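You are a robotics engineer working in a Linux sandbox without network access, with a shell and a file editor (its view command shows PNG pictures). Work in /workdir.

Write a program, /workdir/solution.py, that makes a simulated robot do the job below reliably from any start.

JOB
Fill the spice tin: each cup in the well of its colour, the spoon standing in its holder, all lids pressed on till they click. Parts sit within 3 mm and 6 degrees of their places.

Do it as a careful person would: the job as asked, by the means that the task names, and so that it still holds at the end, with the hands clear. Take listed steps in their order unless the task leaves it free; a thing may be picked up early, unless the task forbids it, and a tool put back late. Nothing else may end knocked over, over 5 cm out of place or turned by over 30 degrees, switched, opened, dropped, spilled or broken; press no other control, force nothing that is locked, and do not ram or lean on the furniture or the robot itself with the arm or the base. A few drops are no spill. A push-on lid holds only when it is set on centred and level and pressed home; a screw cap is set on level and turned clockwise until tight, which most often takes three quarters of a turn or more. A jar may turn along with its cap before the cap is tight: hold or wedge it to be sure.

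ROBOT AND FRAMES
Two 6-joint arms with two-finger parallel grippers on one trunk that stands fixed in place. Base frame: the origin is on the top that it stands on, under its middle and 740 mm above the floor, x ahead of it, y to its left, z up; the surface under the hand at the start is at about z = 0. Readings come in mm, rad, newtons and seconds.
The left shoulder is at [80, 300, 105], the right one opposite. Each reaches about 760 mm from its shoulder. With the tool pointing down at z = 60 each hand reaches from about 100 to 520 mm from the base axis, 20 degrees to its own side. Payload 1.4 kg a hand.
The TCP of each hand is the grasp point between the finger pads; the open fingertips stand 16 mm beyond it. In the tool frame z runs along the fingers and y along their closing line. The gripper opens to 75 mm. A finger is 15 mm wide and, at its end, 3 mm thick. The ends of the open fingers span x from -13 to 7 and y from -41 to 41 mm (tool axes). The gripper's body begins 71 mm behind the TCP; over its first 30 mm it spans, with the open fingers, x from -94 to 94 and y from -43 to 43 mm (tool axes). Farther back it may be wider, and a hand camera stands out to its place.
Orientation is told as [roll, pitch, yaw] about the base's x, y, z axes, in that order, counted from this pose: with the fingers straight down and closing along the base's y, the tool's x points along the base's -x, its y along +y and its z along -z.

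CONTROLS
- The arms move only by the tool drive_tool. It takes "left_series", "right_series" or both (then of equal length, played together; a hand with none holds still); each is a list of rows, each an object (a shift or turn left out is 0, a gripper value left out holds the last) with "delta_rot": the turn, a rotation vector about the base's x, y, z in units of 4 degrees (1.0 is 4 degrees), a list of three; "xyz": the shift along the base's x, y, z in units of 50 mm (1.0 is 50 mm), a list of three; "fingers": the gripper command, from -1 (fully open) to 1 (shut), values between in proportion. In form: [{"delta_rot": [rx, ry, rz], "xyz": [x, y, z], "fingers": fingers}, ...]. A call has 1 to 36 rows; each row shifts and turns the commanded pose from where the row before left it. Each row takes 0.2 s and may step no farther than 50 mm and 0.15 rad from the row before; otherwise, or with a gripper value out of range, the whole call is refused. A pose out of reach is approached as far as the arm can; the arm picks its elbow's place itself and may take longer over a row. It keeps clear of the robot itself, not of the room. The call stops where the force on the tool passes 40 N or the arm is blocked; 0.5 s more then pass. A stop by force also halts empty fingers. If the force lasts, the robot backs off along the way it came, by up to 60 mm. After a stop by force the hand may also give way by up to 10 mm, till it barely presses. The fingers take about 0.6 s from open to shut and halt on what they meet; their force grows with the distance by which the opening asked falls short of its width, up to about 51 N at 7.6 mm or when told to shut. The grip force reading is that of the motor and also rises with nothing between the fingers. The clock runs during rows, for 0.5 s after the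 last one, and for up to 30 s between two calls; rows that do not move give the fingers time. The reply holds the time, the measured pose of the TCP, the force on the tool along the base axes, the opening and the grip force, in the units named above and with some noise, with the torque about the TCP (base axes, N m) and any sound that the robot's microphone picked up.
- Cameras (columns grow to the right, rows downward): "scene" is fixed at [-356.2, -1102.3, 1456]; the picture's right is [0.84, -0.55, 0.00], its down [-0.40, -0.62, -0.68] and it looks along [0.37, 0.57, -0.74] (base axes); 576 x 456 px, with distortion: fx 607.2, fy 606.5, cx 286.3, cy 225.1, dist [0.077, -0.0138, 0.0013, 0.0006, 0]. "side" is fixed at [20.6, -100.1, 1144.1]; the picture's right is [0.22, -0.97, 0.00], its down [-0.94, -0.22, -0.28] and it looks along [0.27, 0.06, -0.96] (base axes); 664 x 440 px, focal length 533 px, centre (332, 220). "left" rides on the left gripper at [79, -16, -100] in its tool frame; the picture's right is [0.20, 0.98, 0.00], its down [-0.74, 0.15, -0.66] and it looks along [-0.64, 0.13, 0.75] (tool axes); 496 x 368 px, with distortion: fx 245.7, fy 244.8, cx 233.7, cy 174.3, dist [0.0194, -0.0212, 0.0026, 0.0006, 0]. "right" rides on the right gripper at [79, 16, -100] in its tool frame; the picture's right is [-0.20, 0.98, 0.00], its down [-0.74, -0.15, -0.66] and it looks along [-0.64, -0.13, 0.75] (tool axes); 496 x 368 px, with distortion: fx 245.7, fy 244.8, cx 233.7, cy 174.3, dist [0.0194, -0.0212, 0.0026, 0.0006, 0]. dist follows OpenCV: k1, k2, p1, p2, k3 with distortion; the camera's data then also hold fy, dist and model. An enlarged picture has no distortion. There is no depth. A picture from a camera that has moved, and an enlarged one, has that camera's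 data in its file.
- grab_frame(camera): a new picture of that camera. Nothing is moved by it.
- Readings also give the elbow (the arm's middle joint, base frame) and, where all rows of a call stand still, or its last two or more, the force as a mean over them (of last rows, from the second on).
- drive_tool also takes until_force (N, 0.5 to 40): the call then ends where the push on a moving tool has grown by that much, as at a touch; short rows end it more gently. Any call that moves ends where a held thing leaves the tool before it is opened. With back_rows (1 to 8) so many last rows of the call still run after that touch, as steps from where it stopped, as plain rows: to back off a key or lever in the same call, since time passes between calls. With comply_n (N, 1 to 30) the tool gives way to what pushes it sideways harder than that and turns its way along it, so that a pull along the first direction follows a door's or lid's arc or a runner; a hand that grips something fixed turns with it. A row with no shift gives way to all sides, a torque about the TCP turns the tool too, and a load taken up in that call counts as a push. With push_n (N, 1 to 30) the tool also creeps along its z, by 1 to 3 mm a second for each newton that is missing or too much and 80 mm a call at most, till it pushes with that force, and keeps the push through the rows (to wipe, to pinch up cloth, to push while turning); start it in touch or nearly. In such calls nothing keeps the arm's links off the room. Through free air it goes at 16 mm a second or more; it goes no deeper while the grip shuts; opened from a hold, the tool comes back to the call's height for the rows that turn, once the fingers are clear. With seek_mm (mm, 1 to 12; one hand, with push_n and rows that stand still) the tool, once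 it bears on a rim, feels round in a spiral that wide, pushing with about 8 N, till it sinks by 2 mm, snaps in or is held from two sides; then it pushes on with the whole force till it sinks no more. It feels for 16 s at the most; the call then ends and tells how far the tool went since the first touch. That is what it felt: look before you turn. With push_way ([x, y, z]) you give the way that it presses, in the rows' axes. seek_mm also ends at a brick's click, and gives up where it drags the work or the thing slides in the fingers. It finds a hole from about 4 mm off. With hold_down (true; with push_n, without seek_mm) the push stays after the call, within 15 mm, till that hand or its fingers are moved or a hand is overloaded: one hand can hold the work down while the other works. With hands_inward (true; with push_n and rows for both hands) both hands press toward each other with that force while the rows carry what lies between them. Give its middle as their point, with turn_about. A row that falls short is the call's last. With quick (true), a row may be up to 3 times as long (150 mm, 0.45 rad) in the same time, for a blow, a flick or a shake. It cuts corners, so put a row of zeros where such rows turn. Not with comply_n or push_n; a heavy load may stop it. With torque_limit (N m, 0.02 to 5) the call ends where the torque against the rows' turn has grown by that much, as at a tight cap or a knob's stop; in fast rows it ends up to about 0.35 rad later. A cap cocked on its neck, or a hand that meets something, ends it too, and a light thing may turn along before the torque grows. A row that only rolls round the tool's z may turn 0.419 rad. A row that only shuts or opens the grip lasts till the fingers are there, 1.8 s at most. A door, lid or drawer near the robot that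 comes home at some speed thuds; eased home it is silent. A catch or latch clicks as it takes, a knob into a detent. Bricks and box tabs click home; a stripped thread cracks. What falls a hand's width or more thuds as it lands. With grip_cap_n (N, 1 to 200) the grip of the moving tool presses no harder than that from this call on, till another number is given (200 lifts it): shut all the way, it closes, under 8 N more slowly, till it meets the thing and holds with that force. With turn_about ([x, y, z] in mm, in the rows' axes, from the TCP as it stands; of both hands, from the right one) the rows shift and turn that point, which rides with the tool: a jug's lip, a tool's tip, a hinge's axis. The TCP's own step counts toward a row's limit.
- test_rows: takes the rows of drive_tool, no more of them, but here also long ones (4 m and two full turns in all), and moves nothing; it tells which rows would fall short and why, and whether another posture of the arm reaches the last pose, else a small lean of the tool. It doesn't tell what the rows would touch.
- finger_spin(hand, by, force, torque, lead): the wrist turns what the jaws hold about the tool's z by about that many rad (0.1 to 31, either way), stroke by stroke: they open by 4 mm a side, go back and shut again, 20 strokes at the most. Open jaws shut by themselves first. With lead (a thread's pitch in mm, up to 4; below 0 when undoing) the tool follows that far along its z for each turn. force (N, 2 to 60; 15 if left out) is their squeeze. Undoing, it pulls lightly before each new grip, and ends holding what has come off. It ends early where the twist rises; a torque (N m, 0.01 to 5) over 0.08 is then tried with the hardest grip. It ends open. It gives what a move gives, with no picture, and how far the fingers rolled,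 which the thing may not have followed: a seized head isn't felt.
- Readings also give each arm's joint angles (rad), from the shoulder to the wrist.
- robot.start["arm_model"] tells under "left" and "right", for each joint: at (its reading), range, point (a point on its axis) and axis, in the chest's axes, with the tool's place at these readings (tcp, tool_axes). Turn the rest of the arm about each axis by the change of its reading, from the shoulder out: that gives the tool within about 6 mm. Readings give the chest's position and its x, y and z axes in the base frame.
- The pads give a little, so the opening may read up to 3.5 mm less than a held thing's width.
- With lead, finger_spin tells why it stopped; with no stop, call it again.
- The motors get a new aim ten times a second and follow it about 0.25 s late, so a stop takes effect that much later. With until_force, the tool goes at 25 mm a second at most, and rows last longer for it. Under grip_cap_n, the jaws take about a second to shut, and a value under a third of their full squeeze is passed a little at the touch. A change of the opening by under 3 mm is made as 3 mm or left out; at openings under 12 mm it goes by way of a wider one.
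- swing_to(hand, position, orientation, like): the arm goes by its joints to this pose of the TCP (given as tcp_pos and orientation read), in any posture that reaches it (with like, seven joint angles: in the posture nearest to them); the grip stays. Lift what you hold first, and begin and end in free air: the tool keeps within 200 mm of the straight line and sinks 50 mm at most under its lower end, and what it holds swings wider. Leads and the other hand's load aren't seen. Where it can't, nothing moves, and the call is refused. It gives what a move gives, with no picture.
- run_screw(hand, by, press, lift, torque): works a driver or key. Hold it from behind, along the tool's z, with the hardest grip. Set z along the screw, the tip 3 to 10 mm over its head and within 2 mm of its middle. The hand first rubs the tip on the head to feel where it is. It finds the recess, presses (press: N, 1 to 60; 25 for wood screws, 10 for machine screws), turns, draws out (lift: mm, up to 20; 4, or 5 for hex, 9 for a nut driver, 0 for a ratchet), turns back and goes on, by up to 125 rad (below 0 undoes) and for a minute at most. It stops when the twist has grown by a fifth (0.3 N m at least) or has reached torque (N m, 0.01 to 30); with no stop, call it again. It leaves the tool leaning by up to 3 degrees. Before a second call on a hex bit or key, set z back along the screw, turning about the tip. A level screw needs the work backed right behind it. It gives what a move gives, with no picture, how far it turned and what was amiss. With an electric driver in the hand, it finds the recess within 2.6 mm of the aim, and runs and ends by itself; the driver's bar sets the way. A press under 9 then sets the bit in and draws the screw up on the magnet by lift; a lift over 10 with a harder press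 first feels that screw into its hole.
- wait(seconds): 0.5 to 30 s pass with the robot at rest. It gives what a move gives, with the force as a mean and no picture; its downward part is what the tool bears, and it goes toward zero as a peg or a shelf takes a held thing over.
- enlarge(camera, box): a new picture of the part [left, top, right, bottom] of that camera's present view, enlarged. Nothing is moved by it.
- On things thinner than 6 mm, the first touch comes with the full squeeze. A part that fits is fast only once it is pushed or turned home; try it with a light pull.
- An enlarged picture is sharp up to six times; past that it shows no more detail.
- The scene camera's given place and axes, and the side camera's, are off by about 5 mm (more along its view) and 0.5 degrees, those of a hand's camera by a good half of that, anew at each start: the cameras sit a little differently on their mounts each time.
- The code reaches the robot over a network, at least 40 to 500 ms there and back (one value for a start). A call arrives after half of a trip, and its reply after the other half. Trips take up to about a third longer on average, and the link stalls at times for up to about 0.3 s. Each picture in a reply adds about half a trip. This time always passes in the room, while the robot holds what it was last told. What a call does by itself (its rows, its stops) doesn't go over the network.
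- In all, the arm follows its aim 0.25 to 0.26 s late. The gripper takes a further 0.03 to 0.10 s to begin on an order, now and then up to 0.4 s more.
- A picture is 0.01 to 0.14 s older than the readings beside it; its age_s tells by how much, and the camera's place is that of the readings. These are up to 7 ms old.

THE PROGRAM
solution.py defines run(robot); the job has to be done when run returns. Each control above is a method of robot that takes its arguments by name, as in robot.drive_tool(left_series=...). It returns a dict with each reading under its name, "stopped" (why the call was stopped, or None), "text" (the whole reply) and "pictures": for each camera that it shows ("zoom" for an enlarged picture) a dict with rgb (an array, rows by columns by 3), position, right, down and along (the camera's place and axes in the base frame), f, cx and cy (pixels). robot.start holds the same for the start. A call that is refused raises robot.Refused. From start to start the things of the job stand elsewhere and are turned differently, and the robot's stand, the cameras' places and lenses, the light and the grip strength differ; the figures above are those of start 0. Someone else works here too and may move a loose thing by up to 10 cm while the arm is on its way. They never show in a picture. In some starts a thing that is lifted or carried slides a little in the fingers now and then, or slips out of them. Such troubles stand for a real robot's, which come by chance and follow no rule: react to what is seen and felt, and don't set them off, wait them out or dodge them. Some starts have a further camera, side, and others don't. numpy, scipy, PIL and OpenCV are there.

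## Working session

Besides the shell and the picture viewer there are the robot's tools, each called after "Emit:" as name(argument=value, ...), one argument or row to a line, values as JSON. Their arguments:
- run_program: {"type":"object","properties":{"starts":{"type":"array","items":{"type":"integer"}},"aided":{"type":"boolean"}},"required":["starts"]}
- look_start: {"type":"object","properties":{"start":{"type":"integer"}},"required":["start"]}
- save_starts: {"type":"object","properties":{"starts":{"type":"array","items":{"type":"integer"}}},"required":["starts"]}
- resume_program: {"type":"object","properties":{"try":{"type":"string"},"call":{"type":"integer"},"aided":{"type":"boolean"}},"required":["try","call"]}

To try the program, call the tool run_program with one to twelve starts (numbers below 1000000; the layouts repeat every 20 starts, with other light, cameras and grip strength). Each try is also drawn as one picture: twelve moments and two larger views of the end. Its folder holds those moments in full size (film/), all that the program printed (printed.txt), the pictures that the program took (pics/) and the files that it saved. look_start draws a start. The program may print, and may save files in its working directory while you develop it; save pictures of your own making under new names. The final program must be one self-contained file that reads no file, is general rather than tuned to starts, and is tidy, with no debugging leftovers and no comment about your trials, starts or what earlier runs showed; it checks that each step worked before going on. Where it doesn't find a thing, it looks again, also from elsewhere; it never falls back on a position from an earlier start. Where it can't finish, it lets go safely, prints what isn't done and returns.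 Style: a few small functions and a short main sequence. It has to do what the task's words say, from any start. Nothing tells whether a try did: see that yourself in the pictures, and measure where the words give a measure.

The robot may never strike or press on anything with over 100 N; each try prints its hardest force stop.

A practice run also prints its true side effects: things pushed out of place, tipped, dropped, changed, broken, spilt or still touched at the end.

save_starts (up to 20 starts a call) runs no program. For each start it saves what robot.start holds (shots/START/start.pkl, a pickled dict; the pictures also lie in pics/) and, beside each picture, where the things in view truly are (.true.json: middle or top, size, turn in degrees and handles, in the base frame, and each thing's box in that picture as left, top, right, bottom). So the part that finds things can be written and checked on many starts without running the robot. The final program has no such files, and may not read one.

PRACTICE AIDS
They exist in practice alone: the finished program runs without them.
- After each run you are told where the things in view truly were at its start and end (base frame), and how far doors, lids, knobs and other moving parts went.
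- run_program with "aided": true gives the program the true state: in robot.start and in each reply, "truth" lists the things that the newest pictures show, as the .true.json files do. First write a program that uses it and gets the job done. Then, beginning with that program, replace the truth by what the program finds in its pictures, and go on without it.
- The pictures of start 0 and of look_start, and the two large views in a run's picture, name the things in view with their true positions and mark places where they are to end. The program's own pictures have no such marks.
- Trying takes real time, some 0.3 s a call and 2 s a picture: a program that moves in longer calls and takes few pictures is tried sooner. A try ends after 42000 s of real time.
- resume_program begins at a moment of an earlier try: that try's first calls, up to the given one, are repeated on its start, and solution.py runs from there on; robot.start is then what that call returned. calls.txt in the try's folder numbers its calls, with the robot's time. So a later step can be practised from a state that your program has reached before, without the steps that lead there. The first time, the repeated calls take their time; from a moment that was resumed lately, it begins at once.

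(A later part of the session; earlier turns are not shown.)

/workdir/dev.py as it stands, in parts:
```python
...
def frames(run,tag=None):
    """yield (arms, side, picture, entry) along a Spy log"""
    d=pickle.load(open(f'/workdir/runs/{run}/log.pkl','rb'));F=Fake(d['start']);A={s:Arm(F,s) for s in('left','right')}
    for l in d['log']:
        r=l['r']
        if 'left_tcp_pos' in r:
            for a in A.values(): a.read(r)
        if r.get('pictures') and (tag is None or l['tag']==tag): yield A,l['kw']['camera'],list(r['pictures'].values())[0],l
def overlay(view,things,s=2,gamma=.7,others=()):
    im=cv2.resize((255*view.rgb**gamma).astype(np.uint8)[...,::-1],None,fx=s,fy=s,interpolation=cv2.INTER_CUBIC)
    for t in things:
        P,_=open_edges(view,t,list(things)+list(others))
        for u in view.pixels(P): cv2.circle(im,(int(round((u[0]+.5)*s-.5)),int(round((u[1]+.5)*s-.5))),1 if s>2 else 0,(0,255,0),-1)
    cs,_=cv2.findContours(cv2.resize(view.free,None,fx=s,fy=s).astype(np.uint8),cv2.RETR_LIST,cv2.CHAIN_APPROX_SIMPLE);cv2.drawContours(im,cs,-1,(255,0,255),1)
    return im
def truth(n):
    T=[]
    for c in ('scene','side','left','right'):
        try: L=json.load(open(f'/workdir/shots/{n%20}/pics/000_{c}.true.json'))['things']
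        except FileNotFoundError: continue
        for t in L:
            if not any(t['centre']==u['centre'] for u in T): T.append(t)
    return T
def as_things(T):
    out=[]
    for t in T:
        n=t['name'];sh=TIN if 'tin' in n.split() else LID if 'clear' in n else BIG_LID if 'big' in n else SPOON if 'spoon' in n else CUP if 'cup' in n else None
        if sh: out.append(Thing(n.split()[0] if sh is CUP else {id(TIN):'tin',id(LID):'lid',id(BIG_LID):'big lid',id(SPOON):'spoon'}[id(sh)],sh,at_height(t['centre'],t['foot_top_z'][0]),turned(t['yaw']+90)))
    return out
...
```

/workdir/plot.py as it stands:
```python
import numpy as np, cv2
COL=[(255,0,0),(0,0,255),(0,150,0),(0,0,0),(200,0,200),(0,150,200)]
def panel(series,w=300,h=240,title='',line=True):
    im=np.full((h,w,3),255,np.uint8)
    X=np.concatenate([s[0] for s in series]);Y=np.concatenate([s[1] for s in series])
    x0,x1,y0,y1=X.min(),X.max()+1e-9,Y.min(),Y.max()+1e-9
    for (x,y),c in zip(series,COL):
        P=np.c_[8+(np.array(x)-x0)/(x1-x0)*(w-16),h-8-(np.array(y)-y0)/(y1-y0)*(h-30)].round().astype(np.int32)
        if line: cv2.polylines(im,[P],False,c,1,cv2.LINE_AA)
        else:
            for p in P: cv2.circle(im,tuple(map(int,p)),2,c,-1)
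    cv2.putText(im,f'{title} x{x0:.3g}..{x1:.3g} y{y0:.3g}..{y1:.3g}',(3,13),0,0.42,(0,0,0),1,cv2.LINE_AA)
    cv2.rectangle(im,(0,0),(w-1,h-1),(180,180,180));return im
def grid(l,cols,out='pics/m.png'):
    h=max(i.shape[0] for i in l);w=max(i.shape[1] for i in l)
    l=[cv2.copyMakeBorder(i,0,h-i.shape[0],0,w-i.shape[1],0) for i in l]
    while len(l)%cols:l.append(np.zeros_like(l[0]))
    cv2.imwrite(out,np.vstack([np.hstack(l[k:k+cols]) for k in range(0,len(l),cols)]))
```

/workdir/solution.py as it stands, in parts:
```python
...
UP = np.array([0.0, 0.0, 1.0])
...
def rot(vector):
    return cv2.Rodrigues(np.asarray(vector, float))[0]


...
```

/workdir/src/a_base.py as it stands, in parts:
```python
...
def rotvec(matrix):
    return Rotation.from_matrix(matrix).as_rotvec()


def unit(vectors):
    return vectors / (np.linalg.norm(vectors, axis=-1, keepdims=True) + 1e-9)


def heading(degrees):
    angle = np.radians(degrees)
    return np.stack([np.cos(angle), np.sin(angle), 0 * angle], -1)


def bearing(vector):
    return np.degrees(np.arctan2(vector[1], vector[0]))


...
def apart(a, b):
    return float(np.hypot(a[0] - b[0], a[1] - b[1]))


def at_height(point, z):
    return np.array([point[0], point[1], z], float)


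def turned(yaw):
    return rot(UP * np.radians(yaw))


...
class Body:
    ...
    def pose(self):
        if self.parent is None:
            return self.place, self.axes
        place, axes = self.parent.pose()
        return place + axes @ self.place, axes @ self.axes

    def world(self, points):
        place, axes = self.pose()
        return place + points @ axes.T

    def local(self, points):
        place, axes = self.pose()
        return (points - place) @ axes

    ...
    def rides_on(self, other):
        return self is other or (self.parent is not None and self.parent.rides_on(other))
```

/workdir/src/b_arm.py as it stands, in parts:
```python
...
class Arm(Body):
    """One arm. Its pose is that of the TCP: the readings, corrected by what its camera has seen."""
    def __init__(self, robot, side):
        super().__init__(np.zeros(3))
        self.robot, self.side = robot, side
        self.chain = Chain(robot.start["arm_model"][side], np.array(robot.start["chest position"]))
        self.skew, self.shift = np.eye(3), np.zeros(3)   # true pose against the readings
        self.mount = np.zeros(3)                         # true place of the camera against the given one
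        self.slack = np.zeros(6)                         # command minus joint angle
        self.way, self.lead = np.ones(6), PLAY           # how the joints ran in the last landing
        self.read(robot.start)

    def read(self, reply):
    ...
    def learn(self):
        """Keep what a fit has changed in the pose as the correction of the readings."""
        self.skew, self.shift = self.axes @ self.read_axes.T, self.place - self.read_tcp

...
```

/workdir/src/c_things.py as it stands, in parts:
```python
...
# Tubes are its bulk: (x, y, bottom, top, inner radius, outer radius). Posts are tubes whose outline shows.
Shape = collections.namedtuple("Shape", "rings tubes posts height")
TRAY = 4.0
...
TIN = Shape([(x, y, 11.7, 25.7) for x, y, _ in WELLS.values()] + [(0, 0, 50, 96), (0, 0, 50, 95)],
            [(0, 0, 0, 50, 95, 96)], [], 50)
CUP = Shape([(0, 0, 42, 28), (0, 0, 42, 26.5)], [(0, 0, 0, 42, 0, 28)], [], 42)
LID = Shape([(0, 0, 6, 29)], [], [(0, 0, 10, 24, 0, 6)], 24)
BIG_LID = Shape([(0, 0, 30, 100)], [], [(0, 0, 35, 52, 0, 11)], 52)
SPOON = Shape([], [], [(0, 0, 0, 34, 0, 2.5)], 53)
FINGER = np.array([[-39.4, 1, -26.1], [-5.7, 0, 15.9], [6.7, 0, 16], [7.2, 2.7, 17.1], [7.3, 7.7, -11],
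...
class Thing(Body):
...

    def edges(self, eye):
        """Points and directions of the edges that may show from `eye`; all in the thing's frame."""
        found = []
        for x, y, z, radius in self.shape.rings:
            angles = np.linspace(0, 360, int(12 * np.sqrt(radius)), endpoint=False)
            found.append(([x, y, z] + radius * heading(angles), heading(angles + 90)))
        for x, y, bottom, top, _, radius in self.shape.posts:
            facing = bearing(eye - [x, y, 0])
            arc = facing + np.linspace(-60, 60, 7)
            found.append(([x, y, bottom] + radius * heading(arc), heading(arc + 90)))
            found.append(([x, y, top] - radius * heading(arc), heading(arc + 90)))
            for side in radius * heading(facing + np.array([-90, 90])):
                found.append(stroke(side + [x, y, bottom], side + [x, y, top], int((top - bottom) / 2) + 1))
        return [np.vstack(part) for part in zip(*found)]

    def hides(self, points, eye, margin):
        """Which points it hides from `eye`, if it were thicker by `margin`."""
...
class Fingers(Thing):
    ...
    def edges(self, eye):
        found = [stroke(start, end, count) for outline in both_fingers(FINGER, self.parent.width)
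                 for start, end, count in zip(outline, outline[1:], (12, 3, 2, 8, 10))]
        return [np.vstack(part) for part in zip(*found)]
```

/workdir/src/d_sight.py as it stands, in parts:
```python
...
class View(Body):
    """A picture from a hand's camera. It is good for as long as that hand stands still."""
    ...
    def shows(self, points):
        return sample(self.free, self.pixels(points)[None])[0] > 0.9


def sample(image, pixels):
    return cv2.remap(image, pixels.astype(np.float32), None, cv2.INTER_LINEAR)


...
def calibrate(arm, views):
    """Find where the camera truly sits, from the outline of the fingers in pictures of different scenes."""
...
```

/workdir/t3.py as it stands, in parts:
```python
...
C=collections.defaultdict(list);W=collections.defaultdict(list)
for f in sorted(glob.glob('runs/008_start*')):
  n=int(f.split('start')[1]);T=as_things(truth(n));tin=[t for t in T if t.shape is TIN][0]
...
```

```bash
cd /workdir && cat > src/e_spot.py <<'E'
# ---------------------------------------------------------------- spotting things

CELL = 1.5          # mm to a pixel of a plan
TINTS = {"turmeric": (0.3, -1.5, -0.3), "masoor": (0.64, -0.55, -0.4), "chilli": (1.13, -0.21, -0.6),
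         "urad": (0.06, -0.12, -0.33), "mustard": (0.14, -0.05, -1.6), "cumin": (0.32, -0.35, -1.05),
         "fennel": (-0.15, -0.64, -0.7), "tray": (-0.02, 0.04, -0.75), "wood": (0.3, -0.5, -0.3)}
TINT_SPREAD = np.array([0.08, 0.13, 0.25])


class Plan:
    """A view redrawn as from straight above, true to scale for what lies at height z."""

    def __init__(self, view, z):
        self.eye, axes = view.pose()
        steps = np.arange(-210, 210, CELL)
        middle = self.eye + 100 * unit(at_height(axes[:, 2], 0))
        self.points = np.dstack(np.meshgrid(middle[0] + steps, middle[1] + steps, z))
        pixels = view.pixels(self.points)
        self.free = (sample(view.free, pixels) > 0.9) & (unit(self.eye - self.points)[..., 2] > 0.42)
        self.lab = sample(view.lab, pixels)
        logs = np.log(sample(view.rgb, pixels) + 0.02)
        # A tint is the logarithm of red to green, of blue to green, and of the brightness.
        self.tint = np.dstack([logs[..., 0] - logs[..., 1], logs[..., 2] - logs[..., 1], logs.max(2)])

    def roundness(self, radius):
        """For each place, how much of a circle round it lies on edges."""
        smooth = cv2.GaussianBlur(self.lab, None, 0.7)
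        across, down = (cv2.Sobel(smooth, -1, *way) / 8 for way in ((1, 0), (0, 1)))
        xx, yy, xy = (across ** 2).sum(2), (down ** 2).sum(2), (across * down).sum(2)
        steps = CELL * np.arange(-int(radius / CELL) - 4, int(radius / CELL) + 5)
        x, y = np.meshgrid(steps, steps)
        ring = np.exp(-0.5 * ((np.hypot(x, y) - radius) / 1.5) ** 2)
        ring, twice, weight = ring / ring.sum(), 2 * np.arctan2(y, x), self.free / (xx + yy + 4)
        edge = spread((xx - yy) * weight, ring * np.cos(twice)) + spread(2 * xy * weight, ring * np.sin(twice))
        return edge / np.maximum(spread(self.free, ring), 0.6)

    def discs(self, radius):
        """Name and place of the round patches that have a spice's colour, the clearest first."""
        score, found = self.roundness(radius), []
        cells = np.argwhere((score > 0.5) & (score == cv2.dilate(score, disc(40))))
        for cell in sorted(map(tuple, cells), key=lambda cell: -score[cell]):
            inside = self.free & (np.linalg.norm(self.points - self.points[cell], axis=2) < 19)
            if inside.sum() > 150:
                tint = np.median(self.tint[inside], axis=0)
                off, name = min((np.linalg.norm((tint - TINTS[name]) / TINT_SPREAD), name) for name in TINTS)
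                if off < 4 and name in WELLS:
                    found.append((name, self.points[cell]))
        return found

    def blobs(self, mask):
        """Middle, width, area and tint of each patch that is wholly in view."""
        mask = cv2.morphologyEx(mask.astype(np.uint8), cv2.MORPH_OPEN, disc(4))
        depth, (count, labels) = cv2.distanceTransform(mask, cv2.DIST_L2, 5), cv2.connectedComponents(mask)
        for label in range(1, count):
            patch = labels == label
            if self.free[patch].all():
                yield (self.points[patch].mean(0), 2 * CELL * depth[patch].max() - CELL, patch.sum() * CELL ** 2,
                       np.median(self.tint[patch], axis=0))

    def lowered(self, place, z):
        """Where the line of sight through a place on the plan meets height z."""
        return self.eye + (place - self.eye) * (z - self.eye[2]) / (place[2] - self.eye[2])


def spread(image, kernel):
    return cv2.filter2D(image.astype(np.float32), -1, kernel, borderType=cv2.BORDER_CONSTANT)


def disc(diameter):
    size = 2 * int(diameter / CELL / 2) + 1
    return cv2.getStructuringElement(cv2.MORPH_ELLIPSE, (size, size))


def spot_tin(discs):
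    """The tin, from three or more coloured discs that lie as its wells do."""
    best = []
    for (name, place), (other, there) in itertools.combinations(discs, 2):
        axes = turned(bearing(there - place) - bearing(WELLS[other] - WELLS[name]))
        agree = [each for each in discs if apart(place + axes @ (WELLS[each[0]] - WELLS[name]), each[1]) < 9]
        best = max(best, agree, key=len)
    if len(best) < 3:
        return None
    wells, places = (np.array([x + 1j * y for x, y, _ in points])
                     for points in ([WELLS[name] for name, _ in best], [place for _, place in best]))
    yaw = np.angle(np.vdot(wells - wells.mean(), places - places.mean()))
    middle = places.mean() - wells.mean() * np.exp(1j * yaw)
    return Thing("tin", TIN, [middle.real, middle.imag, 0], rot(UP * yaw))


def spot_lids(plan):
    """Lids on the trays, by their black knobs."""
    light = np.ascontiguousarray(plan.tint[..., 2])
    dark = cv2.morphologyEx(light, cv2.MORPH_BLACKHAT, disc(42)) > 0.6
    for place, width, area, tint in plan.blobs(dark):
        if tint[2] < -1.5 and np.abs(tint[:2]).max() < 0.25:
            if 9 < width < 17.5 and area < 560:
                yield Thing("lid", LID, at_height(plan.lowered(place, TRAY + 17), TRAY))
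            elif 19 < width < 34 and area < 1500:
                yield Thing("big lid", BIG_LID, at_height(plan.lowered(place, TRAY + 43), TRAY))


def spot_spoon(plan):
    """The spoon on its tray, as a small brass patch with grey all round."""
    yellow = -plan.tint[..., 1]
    for place, width, area, tint in plan.blobs((yellow > 0.55) & (plan.tint[..., 0] > 0.12)):
        distance = np.linalg.norm(plan.points - place, axis=2)
        around = yellow[plan.free & (distance > 16) & (distance < 26)]
        if width < 26 and 70 < area < 900 and tint[1] < -0.75 and tint[0] < 0.6 and np.median(around) < 0.25:
            yield Thing("spoon", SPOON, at_height(plan.lowered(place, TRAY + 40), TRAY))


E
cat > t4.py <<'E'
from dev import *
miss=0
for f in sorted(glob.glob('runs/008_start*')):
  n=int(f.split('start')[1]);T=as_things(truth(n));got=collections.defaultdict(list);fp=[]
  for k,(A,s,p,l) in enumerate(frames(f[5:],'survey')):
    v=View(A[s],p);low=Plan(v,12)
    F=[Thing(nm,CUP,pl) for nm,pl in Plan(v,46).discs(27.2)]+list(spot_lids(low))+list(spot_spoon(low))+[spot_tin(low.discs(25.7))]
    for x in F:
        if x is None: continue
        c=[t for t in T if t.name==x.name and apart(t.place,x.place)<30]
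        tin=[t for t in T if t.shape is TIN][0]
        if c: got[c[0]].append(round(apart(c[0].place,x.place)))
        else: fp.append((k,x.name,x.place[:2].round().tolist(),'tin' if apart(x.place,tin.place)<110 else ''))
  print(n,' '.join(t.name[:3]+str(got[t]).replace(' ','') for t in T));print('    FP',[x for x in fp if not x[3]],len(fp))
E
time python t4.py
```

```text
0 tin[6] spo[5] mus[5] mas[9,6] tur[6] fen[] cum[2,12] chi[6,6] ura[3] lid[4] lid[7] lid[7,9] lid[] lid[9,3] lid[5,1] lid[6,3]
    FP [(0, 'lid', [345.0, 226.0], ''), (0, 'lid', [247.0, 229.0], '')] 9
1 tin[1,5,10] spo[9] mus[5,6,8] mas[2] tur[7,6] fen[9] cum[9,11,5] chi[6,9] ura[1,8] lid[4] lid[13,14,8] lid[13] lid[3,9] lid[9] lid[11,7] lid[7,14,11]
    FP [(0, 'lid', [227.0, 212.0], ''), (1, 'lid', [332.0, 7.0], ''), (3, 'urad', [500.0, -121.0], ''), (3, 'lid', [189.0, 25.0], ''), (5, 'urad', [505.0, -303.0], ''), (6, 'big lid', [288.0, -575.0], ''), (7, 'mustard', [332.0, -780.0], ''), (7, 'big lid', [293.0, -571.0], '')] 14
10 tin[17,13] spo[18] mus[19] mas[12,16,29] tur[10,15] fen[5,8] cum[27,22] chi[19,20] ura[15,16] lid[3,12] lid[] lid[12] lid[20,19] lid[15] lid[28,13] lid[26,18]
    FP [(1, 'lid', [337.0, -20.0], ''), (1, 'lid', [225.0, 85.0], ''), (2, 'lid', [317.0, -109.0], ''), (2, 'lid', [213.0, -14.0], ''), (3, 'chilli', [310.0, -1.0], ''), (3, 'urad', [511.0, -179.0], ''), (3, 'lid', [180.0, -80.0], ''), (3, 'lid', [317.0, -38.0], ''), (3, 'lid', [416.0, 3.0], ''), (4, 'urad', [516.0, -384.0], '')] 12
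13 tin[16,8] spo[] mus[2] mas[1] tur[6,3] fen[5] cum[4,1,15] chi[4,3] ura[1,3] lid[4] lid[14] lid[7,9] lid[] lid[9,10] lid[11,10] big[13,13]
    FP [(0, 'lid', [354.0, 217.0], ''), (1, 'lid', [445.0, 4.0], ''), (1, 'lid', [351.0, 36.0], ''), (1, 'lid', [345.0, 126.0], ''), (2, 'lid', [440.0, 2.0], ''), (3, 'lid', [461.0, 15.0], ''), (5, 'urad', [469.0, -331.0], '')] 11
17 tin[10,22] spo[] mus[14,11] mas[13,13] tur[9] fen[6] cum[15,11] chi[17,12,11] ura[9,12] lid[11] lid[] lid[23] lid[19,21] lid[] lid[2] lid[16,9]
    FP [(1, 'lid', [445.0, 1.0], ''), (2, 'lid', [444.0, -4.0], ''), (4, 'urad', [535.0, -328.0], ''), (6, 'big lid', [343.0, -557.0], ''), (7, 'big lid', [343.0, -554.0], '')] 7
19 tin[9] spo[14] mus[11] mas[16] tur[12] fen[] cum[17,19] chi[8,15] ura[9] lid[] lid[26,26] lid[10,23] lid[12,21] lid[12] lid[12,8] lid[8,9]
    FP [(1, 'lid', [165.0, 63.0], ''), (3, 'urad', [511.0, -191.0], ''), (6, 'big lid', [306.0, -484.0], '')] 8
2 tin[13,5] spo[3] mus[10] mas[12,9] tur[7] fen[] cum[24,9,20] chi[15,11] ura[8] lid[6] lid[] lid[22,14] lid[] lid[3,4] lid[5,6] lid[11]
    FP [(0, 'lid', [437.0, 133.0], ''), (0, 'lid', [352.0, 234.0], ''), (3, 'urad', [238.0, 7.0], ''), (6, 'big lid', [338.0, -473.0], ''), (7, 'big lid', [330.0, -681.0], '')] 9
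4 tin[2,9] spo[5,9] mus[6,6] mas[7,6] tur[4] fen[9] cum[9,2] chi[5,9,7] ura[5,8] lid[4,7] lid[] lid[13,17,9] lid[12] lid[] lid[5,9] lid[8,16]
    FP [(1, 'lid', [347.0, 61.0], ''), (4, 'urad', [541.0, -349.0], ''), (6, 'big lid', [341.0, -592.0], '')] 7
5 tin[18,8] spo[] mus[7,10] mas[7,8] tur[6] fen[4] cum[14,10] chi[11,12,25] ura[12,9] lid[10] lid[19] lid[] lid[21,12] lid[] lid[10,16] lid[19]
    FP [(1, 'lid', [286.0, 22.0], ''), (3, 'urad', [508.0, -136.0], ''), (3, 'lid', [353.0, -77.0], ''), (3, 'lid', [445.0, 32.0], ''), (4, 'urad', [523.0, -321.0], ''), (5, 'urad', [522.0, -285.0], ''), (6, 'big lid', [346.0, -536.0], ''), (7, 'big lid', [360.0, -546.0], '')] 12
6 tin[5,6] spo[20] mus[24,4] mas[17,5] tur[15,13] fen[6,10] cum[28,13] chi[27,18,15] ura[19,16] lid[14,15] lid[] lid[28,21,22] lid[21] lid[12] lid[8] lid[4]
    FP [(1, 'lid', [362.0, -7.0], ''), (3, 'lid', [241.0, -48.0], ''), (3, 'lid', [347.0, -37.0], '')] 9
7 tin[2,6] spo[7] mus[1] mas[2] tur[3] fen[] cum[3,1] chi[2] ura[2] lid[3] lid[6,3] lid[11,4] lid[9,5] lid[2,10] lid[3,10] lid[5,9]
    FP [(0, 'lid', [310.0, 212.0], ''), (0, 'lid', [209.0, 219.0], ''), (1, 'lid', [154.0, 63.0], ''), (1, 'lid', [293.0, 121.0], ''), (1, 'lid', [194.0, 123.0], ''), (3, 'urad', [507.0, -193.0], ''), (3, 'lid', [430.0, 9.0], ''), (3, 'lid', [506.0, 30.0], ''), (4, 'lid', [525.0, -162.0], ''), (6, 'big lid', [297.0, -470.0], ''), (7, 'big lid', [336.0, -706.0], '')] 13
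9 tin[16,5,7] spo[19] mus[14,5] mas[15] tur[8] fen[5] cum[16,8] chi[16,18,5] ura[4,14] lid[3,14] lid[30] lid[26,16] lid[17,21] lid[] lid[14,6] lid[16,4]
    FP [(1, 'lid', [443.0, -36.0], ''), (1, 'lid', [255.0, 81.0], ''), (3, 'urad', [441.0, -126.0], ''), (3, 'urad', [521.0, -150.0], ''), (4, 'urad', [535.0, -346.0], ''), (6, 'big lid', [356.0, -583.0], ''), (7, 'big lid', [369.0, -598.0], '')] 10
real	0m9.452s
user	0m9.732s
sys	0m0.253s
```

```bash
cd /workdir && cat > src/f_scene.py <<'E'
# ---------------------------------------------------------------- what is where

class Scene:
    """What the hands' cameras have seen so far."""

    def __init__(self, robot):
        self.robot, self.things = robot, []
        self.left, self.right = Arm(robot, "left"), Arm(robot, "right")
        self.looked_from = {}

    @property
    def tin(self):
        return next(iter(self.loose("tin")), None)

    def loose(self, name=None):
        return [thing for thing in self.things if thing.parent is None and name in (None, thing.name)]

    def frame(self, arm):
        return View(arm, self.robot.grab_frame(camera=arm.side)["pictures"][arm.side])

    def close_up(self, view, points):
        """An enlarged picture of the part of a view that holds the points."""
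        pixels, size = view.pixels(points), np.array(view.size)
        half = size * np.clip((np.ptp(pixels, axis=0) / size).max() / 2, 0.1, 0.5)
        middle = np.clip((pixels.min(0) + pixels.max(0)) / 2, half, size - half)
        box = [int(value) for value in np.r_[middle - half, middle + half]]
        return View(view.parent, self.robot.enlarge(camera=view.parent.side, box=box)["pictures"]["zoom"])

    def look(self, arm, closely=None, view=None):
        """Take a picture and bring the scene and the arm's pose up to date; tell how well each thing matched."""
        views = [view or self.frame(arm)]
        fresh = self.notice(views[0])
        if closely in self.things:
            views.append(self.close_up(views[0], closely.corners(8)))
        moved = np.linalg.norm(arm.place - self.looked_from[arm]) if arm in self.looked_from else 1000
        tilt = min(0.2 + moved / 200, 4)
        freedom = {arm: ([tilt, tilt, 0], [0, 0, 2 * tilt])}
        freedom.update({thing: ([0, 0, 3 * (thing.shape is TIN)], [6, 6, 0]) for thing in self.loose()})
        if arm.held:
            freedom[arm.held.parent] = ([1, 3, 1], [2, 0.7, 2])
        support = fit(views, self.things, freedom)
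        arm.learn()
        self.looked_from[arm] = arm.place
        self.things = [thing for thing in self.things if thing not in fresh or support[thing][0] > 0.5]
        return support

    def notice(self, view):
        """Move known things to where the view shows them, drop those that are gone, and return the new ones."""
        low, high = Plan(view, 12), Plan(view, 46)
        cups = high.discs(27.2)
        filled = [thing.name for thing in self.things if thing.parent is self.tin is not None]
        tin = spot_tin([each for each in low.discs(25.7) if each[0] not in filled]
                       + [each for each in cups if each[0] in filled])
        spotted = [Thing(name, CUP, at_height(place, TRAY)) for name, place in cups]
        spotted = [tin] * bool(tin) + spotted + list(spot_lids(low)) + list(spot_spoon(low))
        unseen, fresh = self.loose(), []
        for thing in spotted:
            same = [each for each in unseen if each.name == thing.name
                    and (thing.name != "lid" or apart(each.place, thing.place) < 40)]
            known = min(same, key=lambda each: apart(each.place, thing.place), default=None)
            others = [each for each in spotted[:spotted.index(thing)] if each in self.things or each is tin]
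            if thing is not tin and self.explained(view, thing, others + [each for each in self.things if each.parent]):
                continue
            if known:
                known.place, known.axes = thing.place, thing.axes
                spotted[spotted.index(thing)] = known
                unseen.remove(known)
            elif thing.name == "lid" or all(each.name != thing.name for each in self.things):
                self.things.append(thing)
                fresh.append(thing)
        self.things = [thing for thing in self.things if thing not in unseen or thing.shape is TIN
                       or not self.in_plain_view(view, thing)]
        return fresh

    def explained(self, view, thing, others):
        """Whether a spotted thing is only a part or a shadow of another one."""
        top = thing.world(UP * thing.shape.height)[None]
        return (any(each.hides(top, view.pose()[0], 3)[0] or apart(each.pose()[0], thing.place) < 45
                    for each in others if not each.rides_on(view.parent) or thing.shape is not LID or True)
                or self.tin is not None and apart(self.tin.place, thing.place) < 105)

    def in_plain_view(self, view, thing):
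        points, eye = thing.corners(3), view.pose()[0]
        return (unit(eye - thing.place)[2] > 0.7 and view.shows(points).all()
                and not any(each.hides(points, eye, 3).any() for each in self.things if each is not thing))


E
python - <<'E'
s=open('/workdir/src/c_things.py').read()
s=s.replace('Shape = collections.namedtuple("Shape", "rings tubes posts height")','Shape = collections.namedtuple("Shape", "rings tubes posts radius height grip")')
s=s.replace('[(0, 0, 0, 50, 95, 96)], [], 50)','[(0, 0, 0, 50, 95, 96)], [], 96, 50, None)')
s=s.replace('[(0, 0, 0, 42, 0, 28)], [], 42)','[(0, 0, 0, 42, 0, 28)], [], 28, 42, (38.5, 56))')
s=s.replace('[(0, 0, 10, 24, 0, 6)], 24)','[(0, 0, 10, 24, 0, 6)], 29, 24, (17, 12))')
s=s.replace('[(0, 0, 35, 52, 0, 11)], 52)','[(0, 0, 35, 52, 0, 11)], 100, 52, (43, 22))')
s=s.replace('[(0, 0, 0, 34, 0, 2.5)], 53)','[(0, 0, 0, 34, 0, 2.5)], 8, 53, (45, 6))')
s=s.replace('''    def edges(self, eye):
        """Points and directions''','''    def corners(self, margin):
        """Points all round its foot and its top."""
        circle = (self.shape.radius + margin) * heading(np.arange(0, 360, 30))
        return self.world(np.vstack([circle, circle + UP * self.shape.height]))

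    def gap(self, points):
        """How near the points come to it, or to the room under it."""
        points, gaps = self.local(points), []
        for x, y, _, top, inner, outer in self.shape.tubes + self.shape.posts:
            reach = np.linalg.norm(points[:, :2] - [x, y], axis=1)
            aside, above = np.maximum(inner - reach, reach - outer), points[:, 2] - top
            gaps.append(np.where((aside > 0) & (above > 0), np.hypot(aside, above), np.maximum(aside, above)).min())
        return min(gaps)

    def edges(self, eye):
        """Points and directions''')
open('/workdir/src/c_things.py','w').write(s)
s=open('/workdir/src/b_arm.py').read()
s=s.replace("        self.read(robot.start)\n","        self.held = None\n        self.read(robot.start)\n")
open('/workdir/src/b_arm.py','w').write(s)
E
cat > t5.py <<'E'
from dev import *
out=[]
for f in sorted(glob.glob('runs/008_start*')):
  n=int(f.split('start')[1]);T=as_things(truth(n));S=None;log=[]
  V={'left':[],'right':[]}
  for A,s,p,l in frames(f[5:],'survey'): V[s].append(View(A[s],p))
  for s in V: calibrate(A[s],V[s])
  M={s:A[s].mount for s in A}
  for k,(A,s,p,l) in enumerate(frames(f[5:],'survey')):
    if S is None: S=Scene(A['left'].robot);S.left,S.right=A['left'],A['right']
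    A[s].mount=M[s]
    v=View(A[s],p);sup=S.look(A[s],view=v);log.append(np.r_[np.degrees(rotvec(A[s].skew))[:2],A[s].shift[2]].round(1).tolist())
    if n==int(sys.argv[1]):
        out.append(overlay(v,S.things,1.2));print(' '.join('%s %.2f/%d'%(t.name[:3],*x) for t,x in sup.items() if x[1]))
  r=[]
  for x in S.things:
    c=[t for t in T if t.name==x.name and apart(t.place,x.place)<30]
    r.append(x.name[:3]+(' %d'%apart(c[0].place,x.place) if c else ' ?%s'%x.place[:2].round()))
  print(n,len(S.things),', '.join(sorted(r)));print('    ',log)
grid(out,3,'pics/m.jpg')
E
time python t5.py 10
```

```text
0 13 big ?[ 356. -473.], chi 19, cum 13, lid 1, lid 2, lid 20, lid 4, lid 7, mas 5, mus 1, spo 18, tin 4, ura 6
     [[-2.1, -0.8, 1.7], [-2.3, -0.5, 2.2], [-4.2, -1.0, 1.9], [-0.7, -1.4, 0.8], [-1.6, -2.6, 2.6], [-0.7, -1.4, 3.0], [-0.7, -1.9, 7.9], [0.2, -2.4, 8.2]]
1 16 big ?[ 301. -567.], chi 8, cum 6, fen 4, lid 10, lid 12, lid 14, lid 16, lid 3, lid 5, mas 5, mus 9, spo 12, tin 7, tur ?[ 314. -172.], ura ?[ 510. -300.]
     [[1.9, 0.4, 6.2], [0.1, -0.2, 3.0], [0.2, -0.3, 1.6], [0.8, -0.9, 0.5], [0.7, -1.0, 4.6], [0.9, -0.9, 5.4], [0.3, -2.1, 8.5], [0.9, -3.4, 8.5]]
fen 0.81/116 lid 0.72/73
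fen 0.84/91 lid 0.78/94 tur 0.83/124 chi 0.83/101 ura 0.73/124 mas 0.83/64 lid 0.39/90 lid 0.71/72 spo 0.64/50
tur 0.73/57 chi 0.76/108 ura 0.76/124 mas 0.84/112 lid 0.64/94 cum 0.77/124
fen 0.44/38 lid 0.56/24 tur 0.43/77 chi 0.81/78 ura 0.45/124 mas 0.77/114 lid 0.33/85 spo 0.21/50 cum 0.82/124 mus 0.80/124 lid 0.68/92
ura 0.54/115 mas 0.82/53 lid 0.33/84 spo 0.39/50 cum 0.83/27 mus 0.82/104 lid 0.35/89 tin 0.78/571
ura 0.15/31 tin 0.80/574 lid 0.57/75 lid 0.55/89
ura 0.68/29 tin 0.58/37 lid 0.67/94 lid 0.64/94 lid 0.64/94
lid 0.65/8
10 15 chi 18, cum 9, fen 15, lid 11, lid 12, lid 13, lid 16, lid 19, lid ?[404.  18.], mas 15, mus 7, spo ?[406. 112.], tin 9, tur 24, ura ?[ 509. -399.]
     [[-0.3, 0.9, 4.1], [0.3, 0.9, 1.4], [1.5, 0.6, -0.7], [-0.9, -0.4, -2.7], [-2.0, 2.3, -0.3], [-3.2, 1.9, 0.8], [-4.9, 2.3, -0.0], [-4.8, 1.8, 0.3]]
13 14 big 12, chi 17, cum 15, fen 0, lid 21, lid 3, lid 4, lid 6, lid ?[453.  26.], mas 5, mus 2, tin 2, tur 3, ura ?[ 464. -324.]
     [[0.8, -1.6, 3.0], [-0.2, -2.5, 2.1], [-0.3, -2.1, 0.1], [0.7, 1.5, -1.9], [1.3, 2.6, 2.5], [1.1, 1.9, 4.5], [1.3, 0.1, 3.9], [1.6, -1.1, 9.3]]
17 14 big ?[ 355. -558.], chi 3, cum 2, fen 3, lid 5, lid 7, lid 9, lid 9, lid ?[489. 200.], mas 11, mus 3, tin 3, tur 4, ura ?[ 540. -315.]
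     [[1.3, -1.7, 6.7], [-0.6, -2.7, 8.2], [-2.5, -2.2, 8.1], [1.3, -0.0, -0.4], [1.4, -0.5, 4.7], [1.4, -0.2, 4.3], [0.1, -2.2, 4.1], [1.3, -3.3, 5.4]]
19 15 big ?[ 301. -482.], chi 7, cum 13, lid 18, lid 2, lid 26, lid 5, lid 7, lid ?[379.  60.], mas 25, mus 7, spo 6, tin 9, tur 4, ura ?[ 507. -196.]
     [[-1.0, 2.4, 1.2], [0.4, 3.3, -0.5], [2.5, 3.2, -2.4], [-0.1, 2.7, -0.1], [-0.8, 2.7, 3.8], [0.6, 2.7, 3.0], [2.5, 0.7, 9.2], [2.1, 0.7, 8.9]]
2 15 chi ?[ 393. -138.], cum 5, lid 0, lid 10, lid 15, lid 16, lid 2, lid 3, lid 4, mas 8, mus 7, spo 13, tin 6, tur 3, ura 2
     [[-3.6, -2.0, 1.9], [-2.8, -0.5, 1.1], [-5.1, -0.6, -2.0], [0.5, -0.3, 0.9], [0.5, -0.9, 1.4], [0.5, -0.9, 4.3], [0.5, -0.9, 4.3], [0.5, -0.9, 4.3]]
4 13 chi 7, cum 11, fen ?[ 337. -207.], lid 1, lid 11, lid 7, lid 9, mas 5, mus 4, spo 8, tin 3, tur 6, ura 18
     [[1.9, -1.5, 7.6], [-0.0, -2.7, 3.4], [-0.5, -2.9, 2.6], [0.7, -0.4, 1.8], [0.3, -0.5, 2.1], [0.2, -1.4, 3.7], [0.9, -1.1, 4.2], [0.9, -1.1, 4.2]]
5 16 big ?[ 368. -561.], chi 10, cum ?[359. -61.], fen 1, lid 26, lid 26, lid 27, lid 5, lid 8, lid ?[459. -59.], lid ?[462.  28.], mas 4, mus 4, tin 3, tur 4, ura ?[ 530. -135.]
     [[-1.1, -1.2, 3.2], [-1.7, -1.3, 2.4], [-2.1, -0.1, 1.7], [0.1, -2.4, 8.2], [-1.3, -4.1, 3.8], [-1.5, -3.8, 3.9], [-2.8, -3.5, 9.0], [-2.4, -4.0, 9.5]]
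6 13 chi 11, cum 9, fen 6, lid 5, lid 7, lid 8, lid ?[442.  22.], mas 4, mus 8, spo 20, tin 4, tur 3, ura 13
     [[-0.1, 0.5, 0.6], [1.2, 0.4, 2.3], [1.8, -0.4, 2.4], [-0.2, 0.8, 1.4], [0.6, 1.2, 1.1], [1.0, 0.6, 1.9], [1.7, 0.0, 4.3], [1.8, -0.6, 4.7]]
7 17 big ?[ 331. -700.], chi 2, cum 3, lid 2, lid 3, lid 3, lid 3, lid 4, lid 9, lid ?[419. 287.], lid ?[424.  -5.], mas 7, mus 11, spo 9, tin 0, tur ?[311. -45.], ura ?[ 495. -209.]
     [[0.8, -1.7, 3.7], [-0.1, -1.2, 3.7], [-0.1, -1.1, -1.2], [0.5, 1.0, 0.7], [0.1, 0.9, 4.2], [0.7, 1.0, 4.3], [0.9, -1.1, 10.7], [1.0, -1.2, 10.3]]
9 14 big ?[ 359. -592.], chi 8, cum 7, fen 3, lid 11, lid 12, lid 15, lid 19, lid 4, lid 5, mas 6, mus 12, tin 1, ura ?[ 538. -147.]
     [[1.0, -1.8, 7.6], [-0.9, -3.4, 3.7], [-1.5, -2.7, 3.1], [-1.2, -1.8, 5.3], [-1.5, -2.1, 2.7], [-1.4, -1.6, 1.8], [-2.1, -0.2, 3.0], [-2.1, 0.1, 4.1]]
real	0m23.398s
user	0m33.608s
sys	0m0.223s
```

View /workdir/pics/m.jpg

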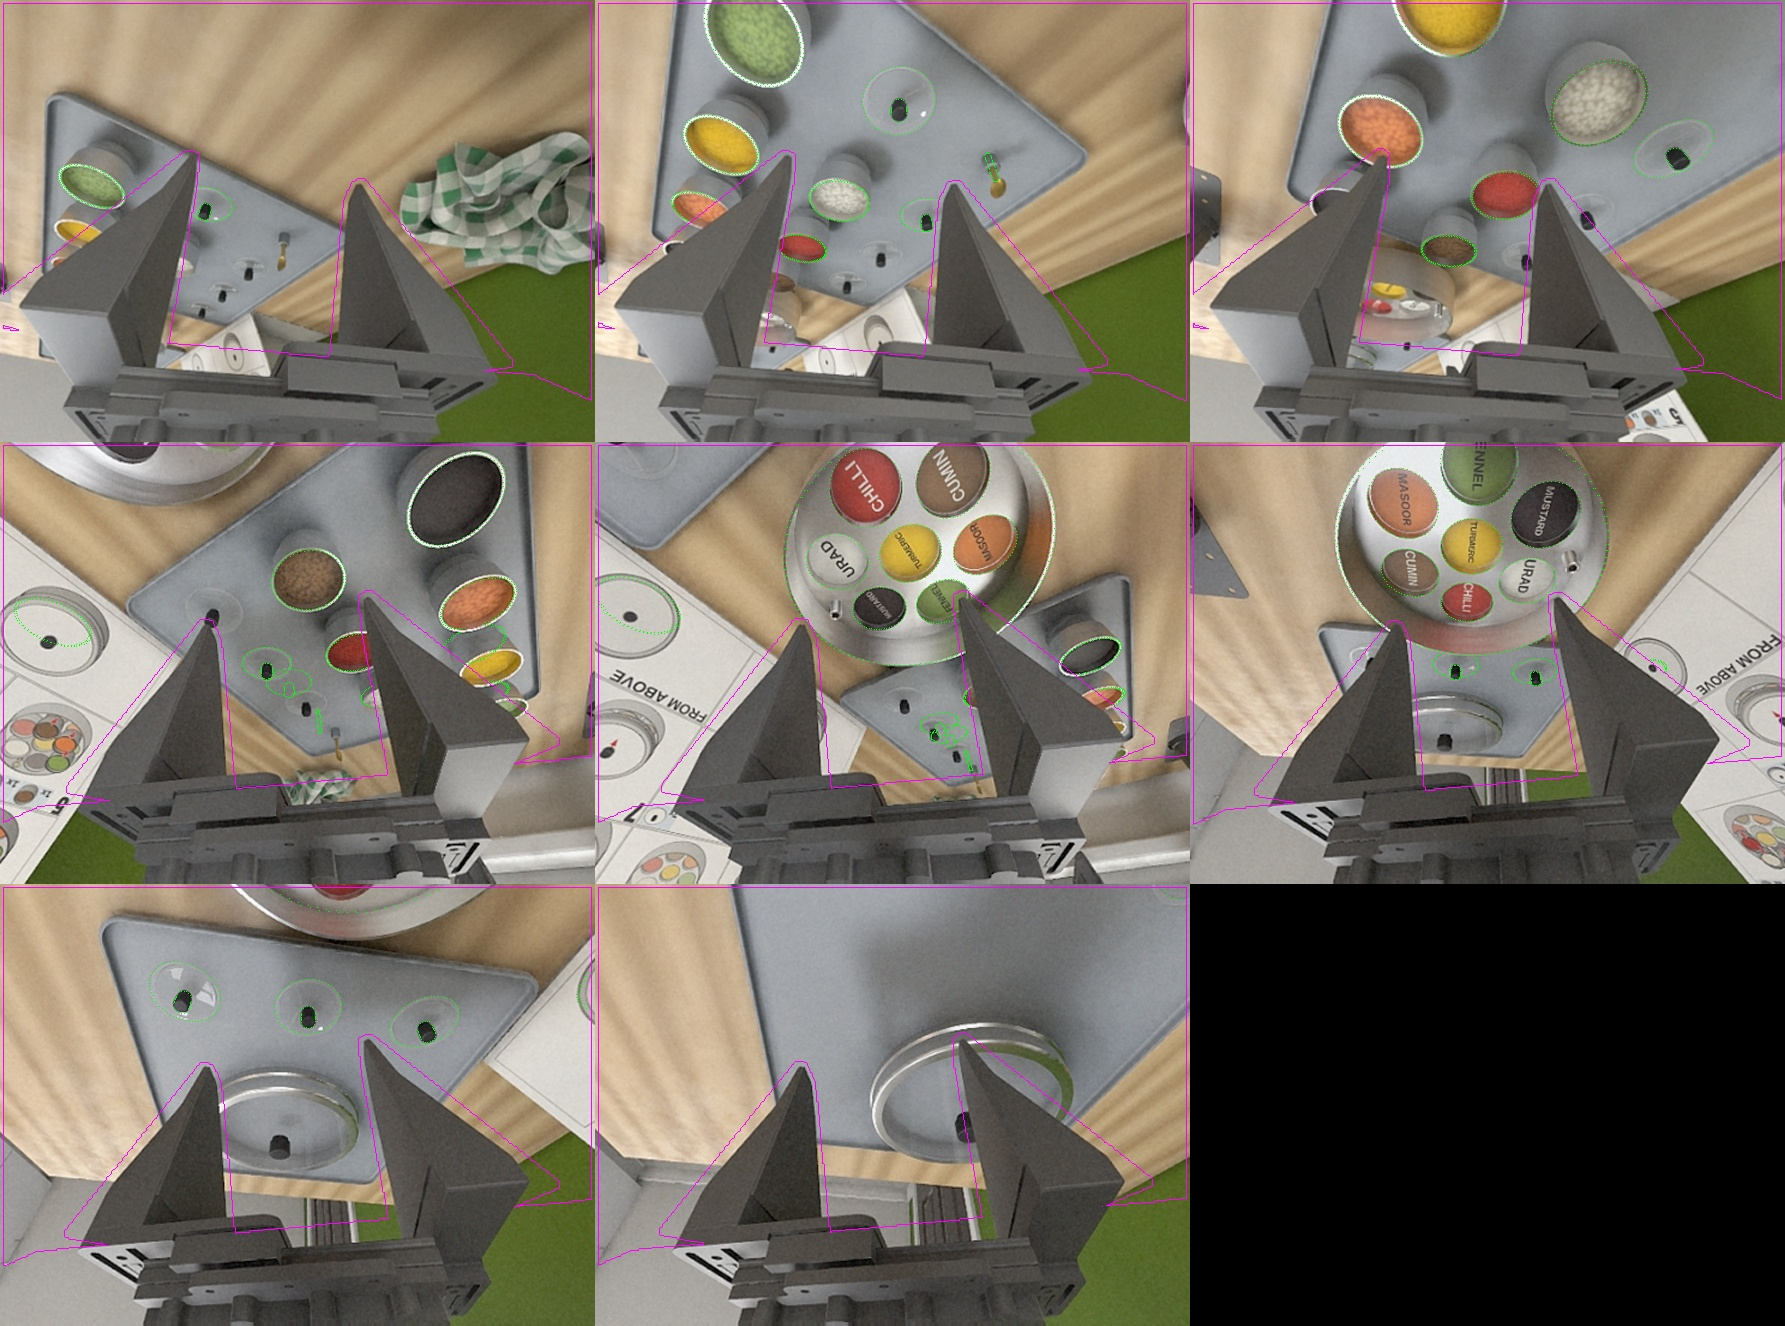

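```bash
cd /workdir && cat > t6.py <<'E'
from dev import *
def en(f,box,s):
    im=cv2.imread(f)[box[1]:box[3],box[0]:box[2]].astype(np.float32);lo,hi=np.percentile(im,[.5,99.7])
    return cv2.resize(np.clip((im-lo)/(hi-lo)*255,0,255).astype(np.uint8),None,fx=s,fy=s,interpolation=cv2.INTER_CUBIC)
P='runs/007_start3/pics/'
grid([en(P+'133_zoom.png',(100,0,390,270),2),en(P+'143_zoom.png',(300,110,496,290),3),en(P+'127_zoom.png',(0,0,290,270),2),en(P+'140_zoom.png',(100,0,390,300),1.8),en('runs/008_start5/pics/023_zoom.png',(70,130,260,310),3),en('runs/008_start10/pics/028_right.png',(200,90,420,270),2.6)],3,'pics/m.jpg')
E
python t6.py; ls runs/008_start10/pics | grep right.png
```

```text
000_right.png
016_right.png
018_right.png
026_right.png
028_right.png
031_right.png[ WARN:0@0.282] global loadsave.cpp:275 findDecoder imread_('runs/008_start5/pics/023_zoom.png'): can't open/read file: check file path/integrity
Traceback (most recent call last):
  File "/workdir/t6.py", line 6, in <module>
    grid([en(P+'133_zoom.png',(100,0,390,270),2),en(P+'143_zoom.png',(300,110,496,290),3),en(P+'127_zoom.png',(0,0,290,270),2),en(P+'140_zoom.png',(100,0,390,300),1.8),en('runs/008_start5/pics/023_zoom.png',(70,130,260,310),3),en('runs/008_start10/pics/028_right.png',(200,90,420,270),2.6)],3,'pics/m.jpg')
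                                                                                                                                                                        ~~^^^^^^^^^^^^^^^^^^^^^^^^^^^^^^^^^^^^^^^^^^^^^^^^^^^^^^^^
  File "/workdir/t6.py", line 3, in en
    im=cv2.imread(f)[box[1]:box[3],box[0]:box[2]].astype(np.float32);lo,hi=np.percentile(im,[.5,99.7])
       ~~~~~~~~~~~~~^^^^^^^^^^^^^^^^^^^^^^^^^^^^^
TypeError: 'NoneType' object is not subscriptable
```

View /workdir/pics/m.jpg

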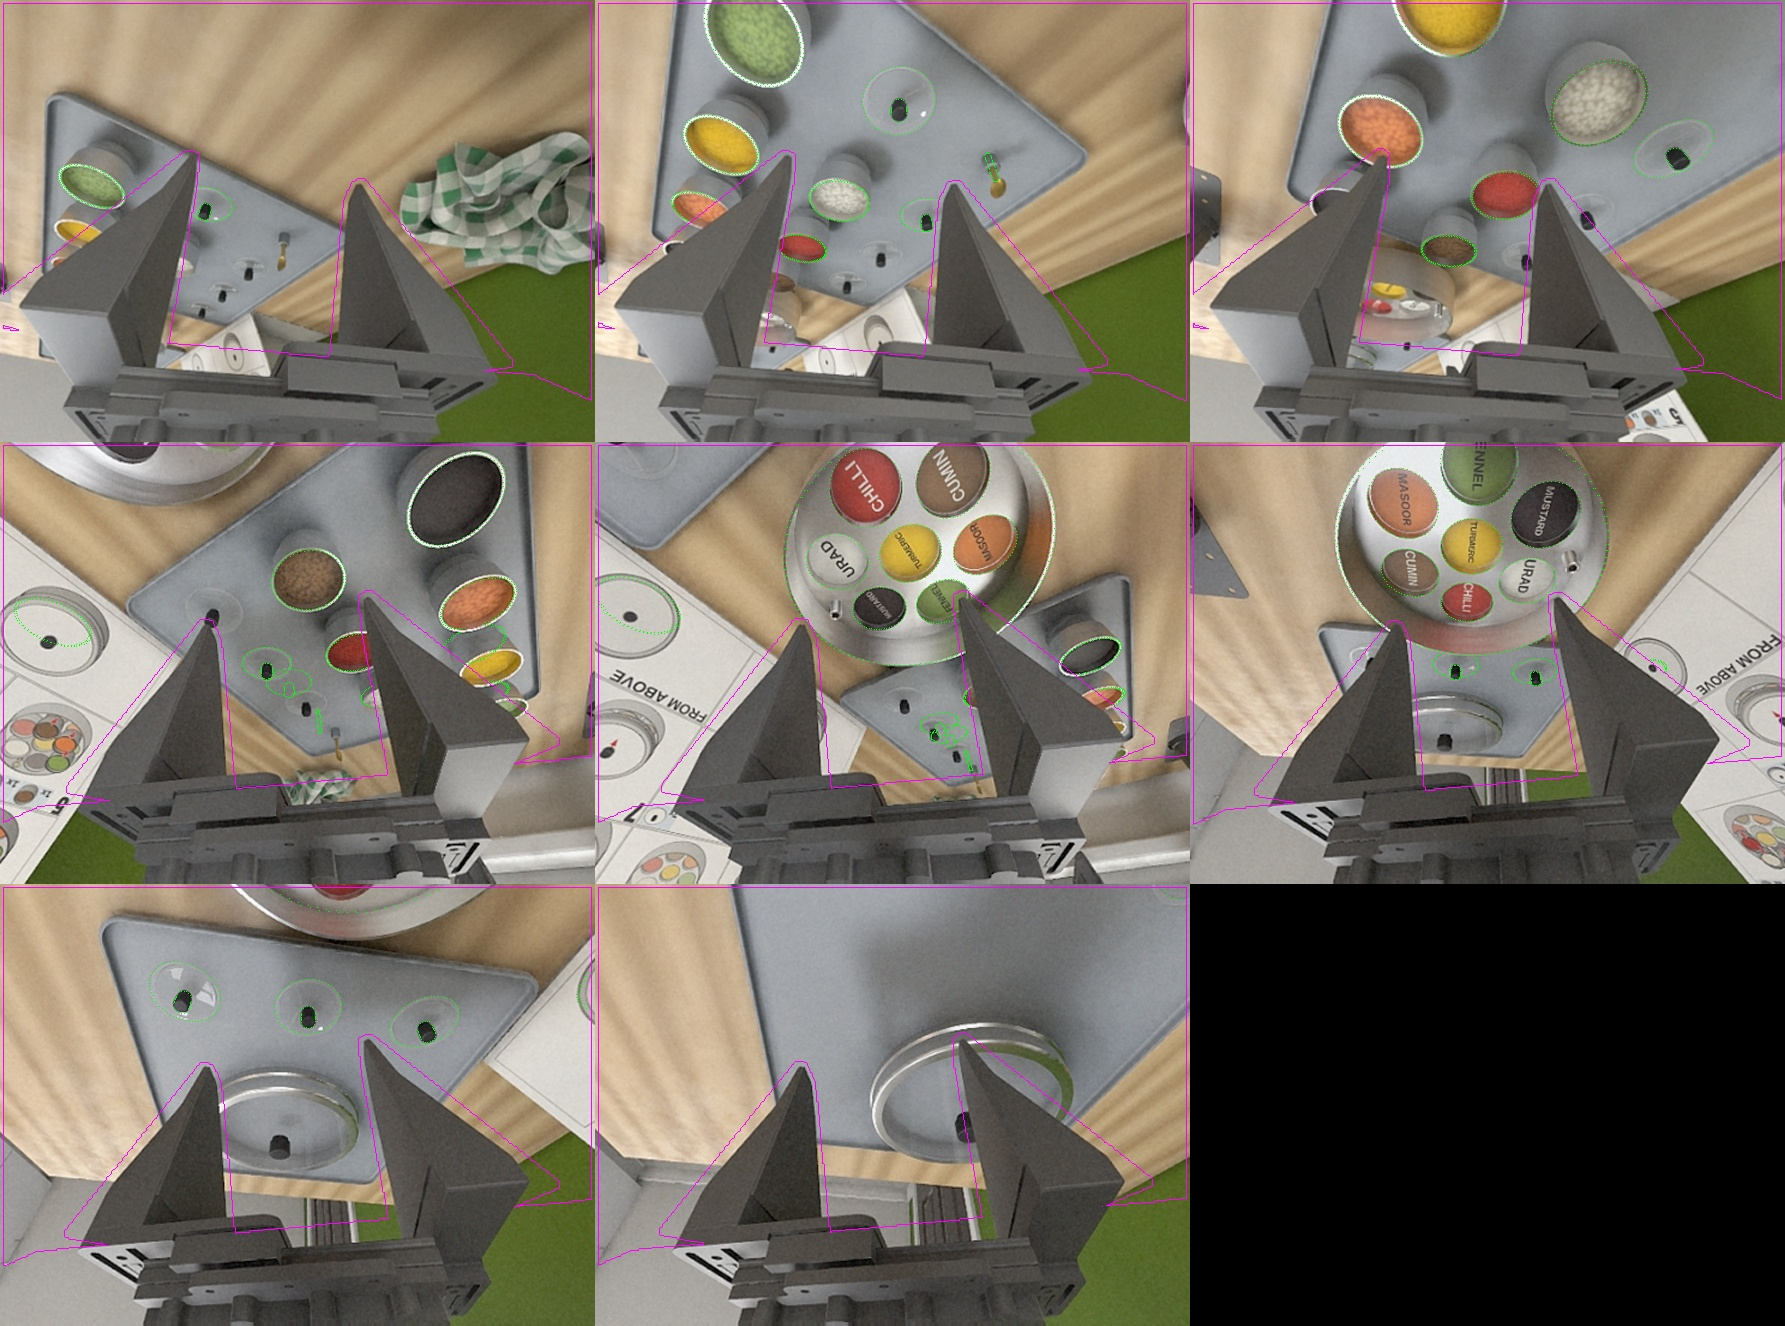

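```bash
cd /workdir && F=$(ls runs/008_start5/pics/*zoom.png | tail -1) && sed -i "s#runs/008_start5/pics/023_zoom.png#$F#" t6.py && python t6.py && echo ok
```

```text
ok
```

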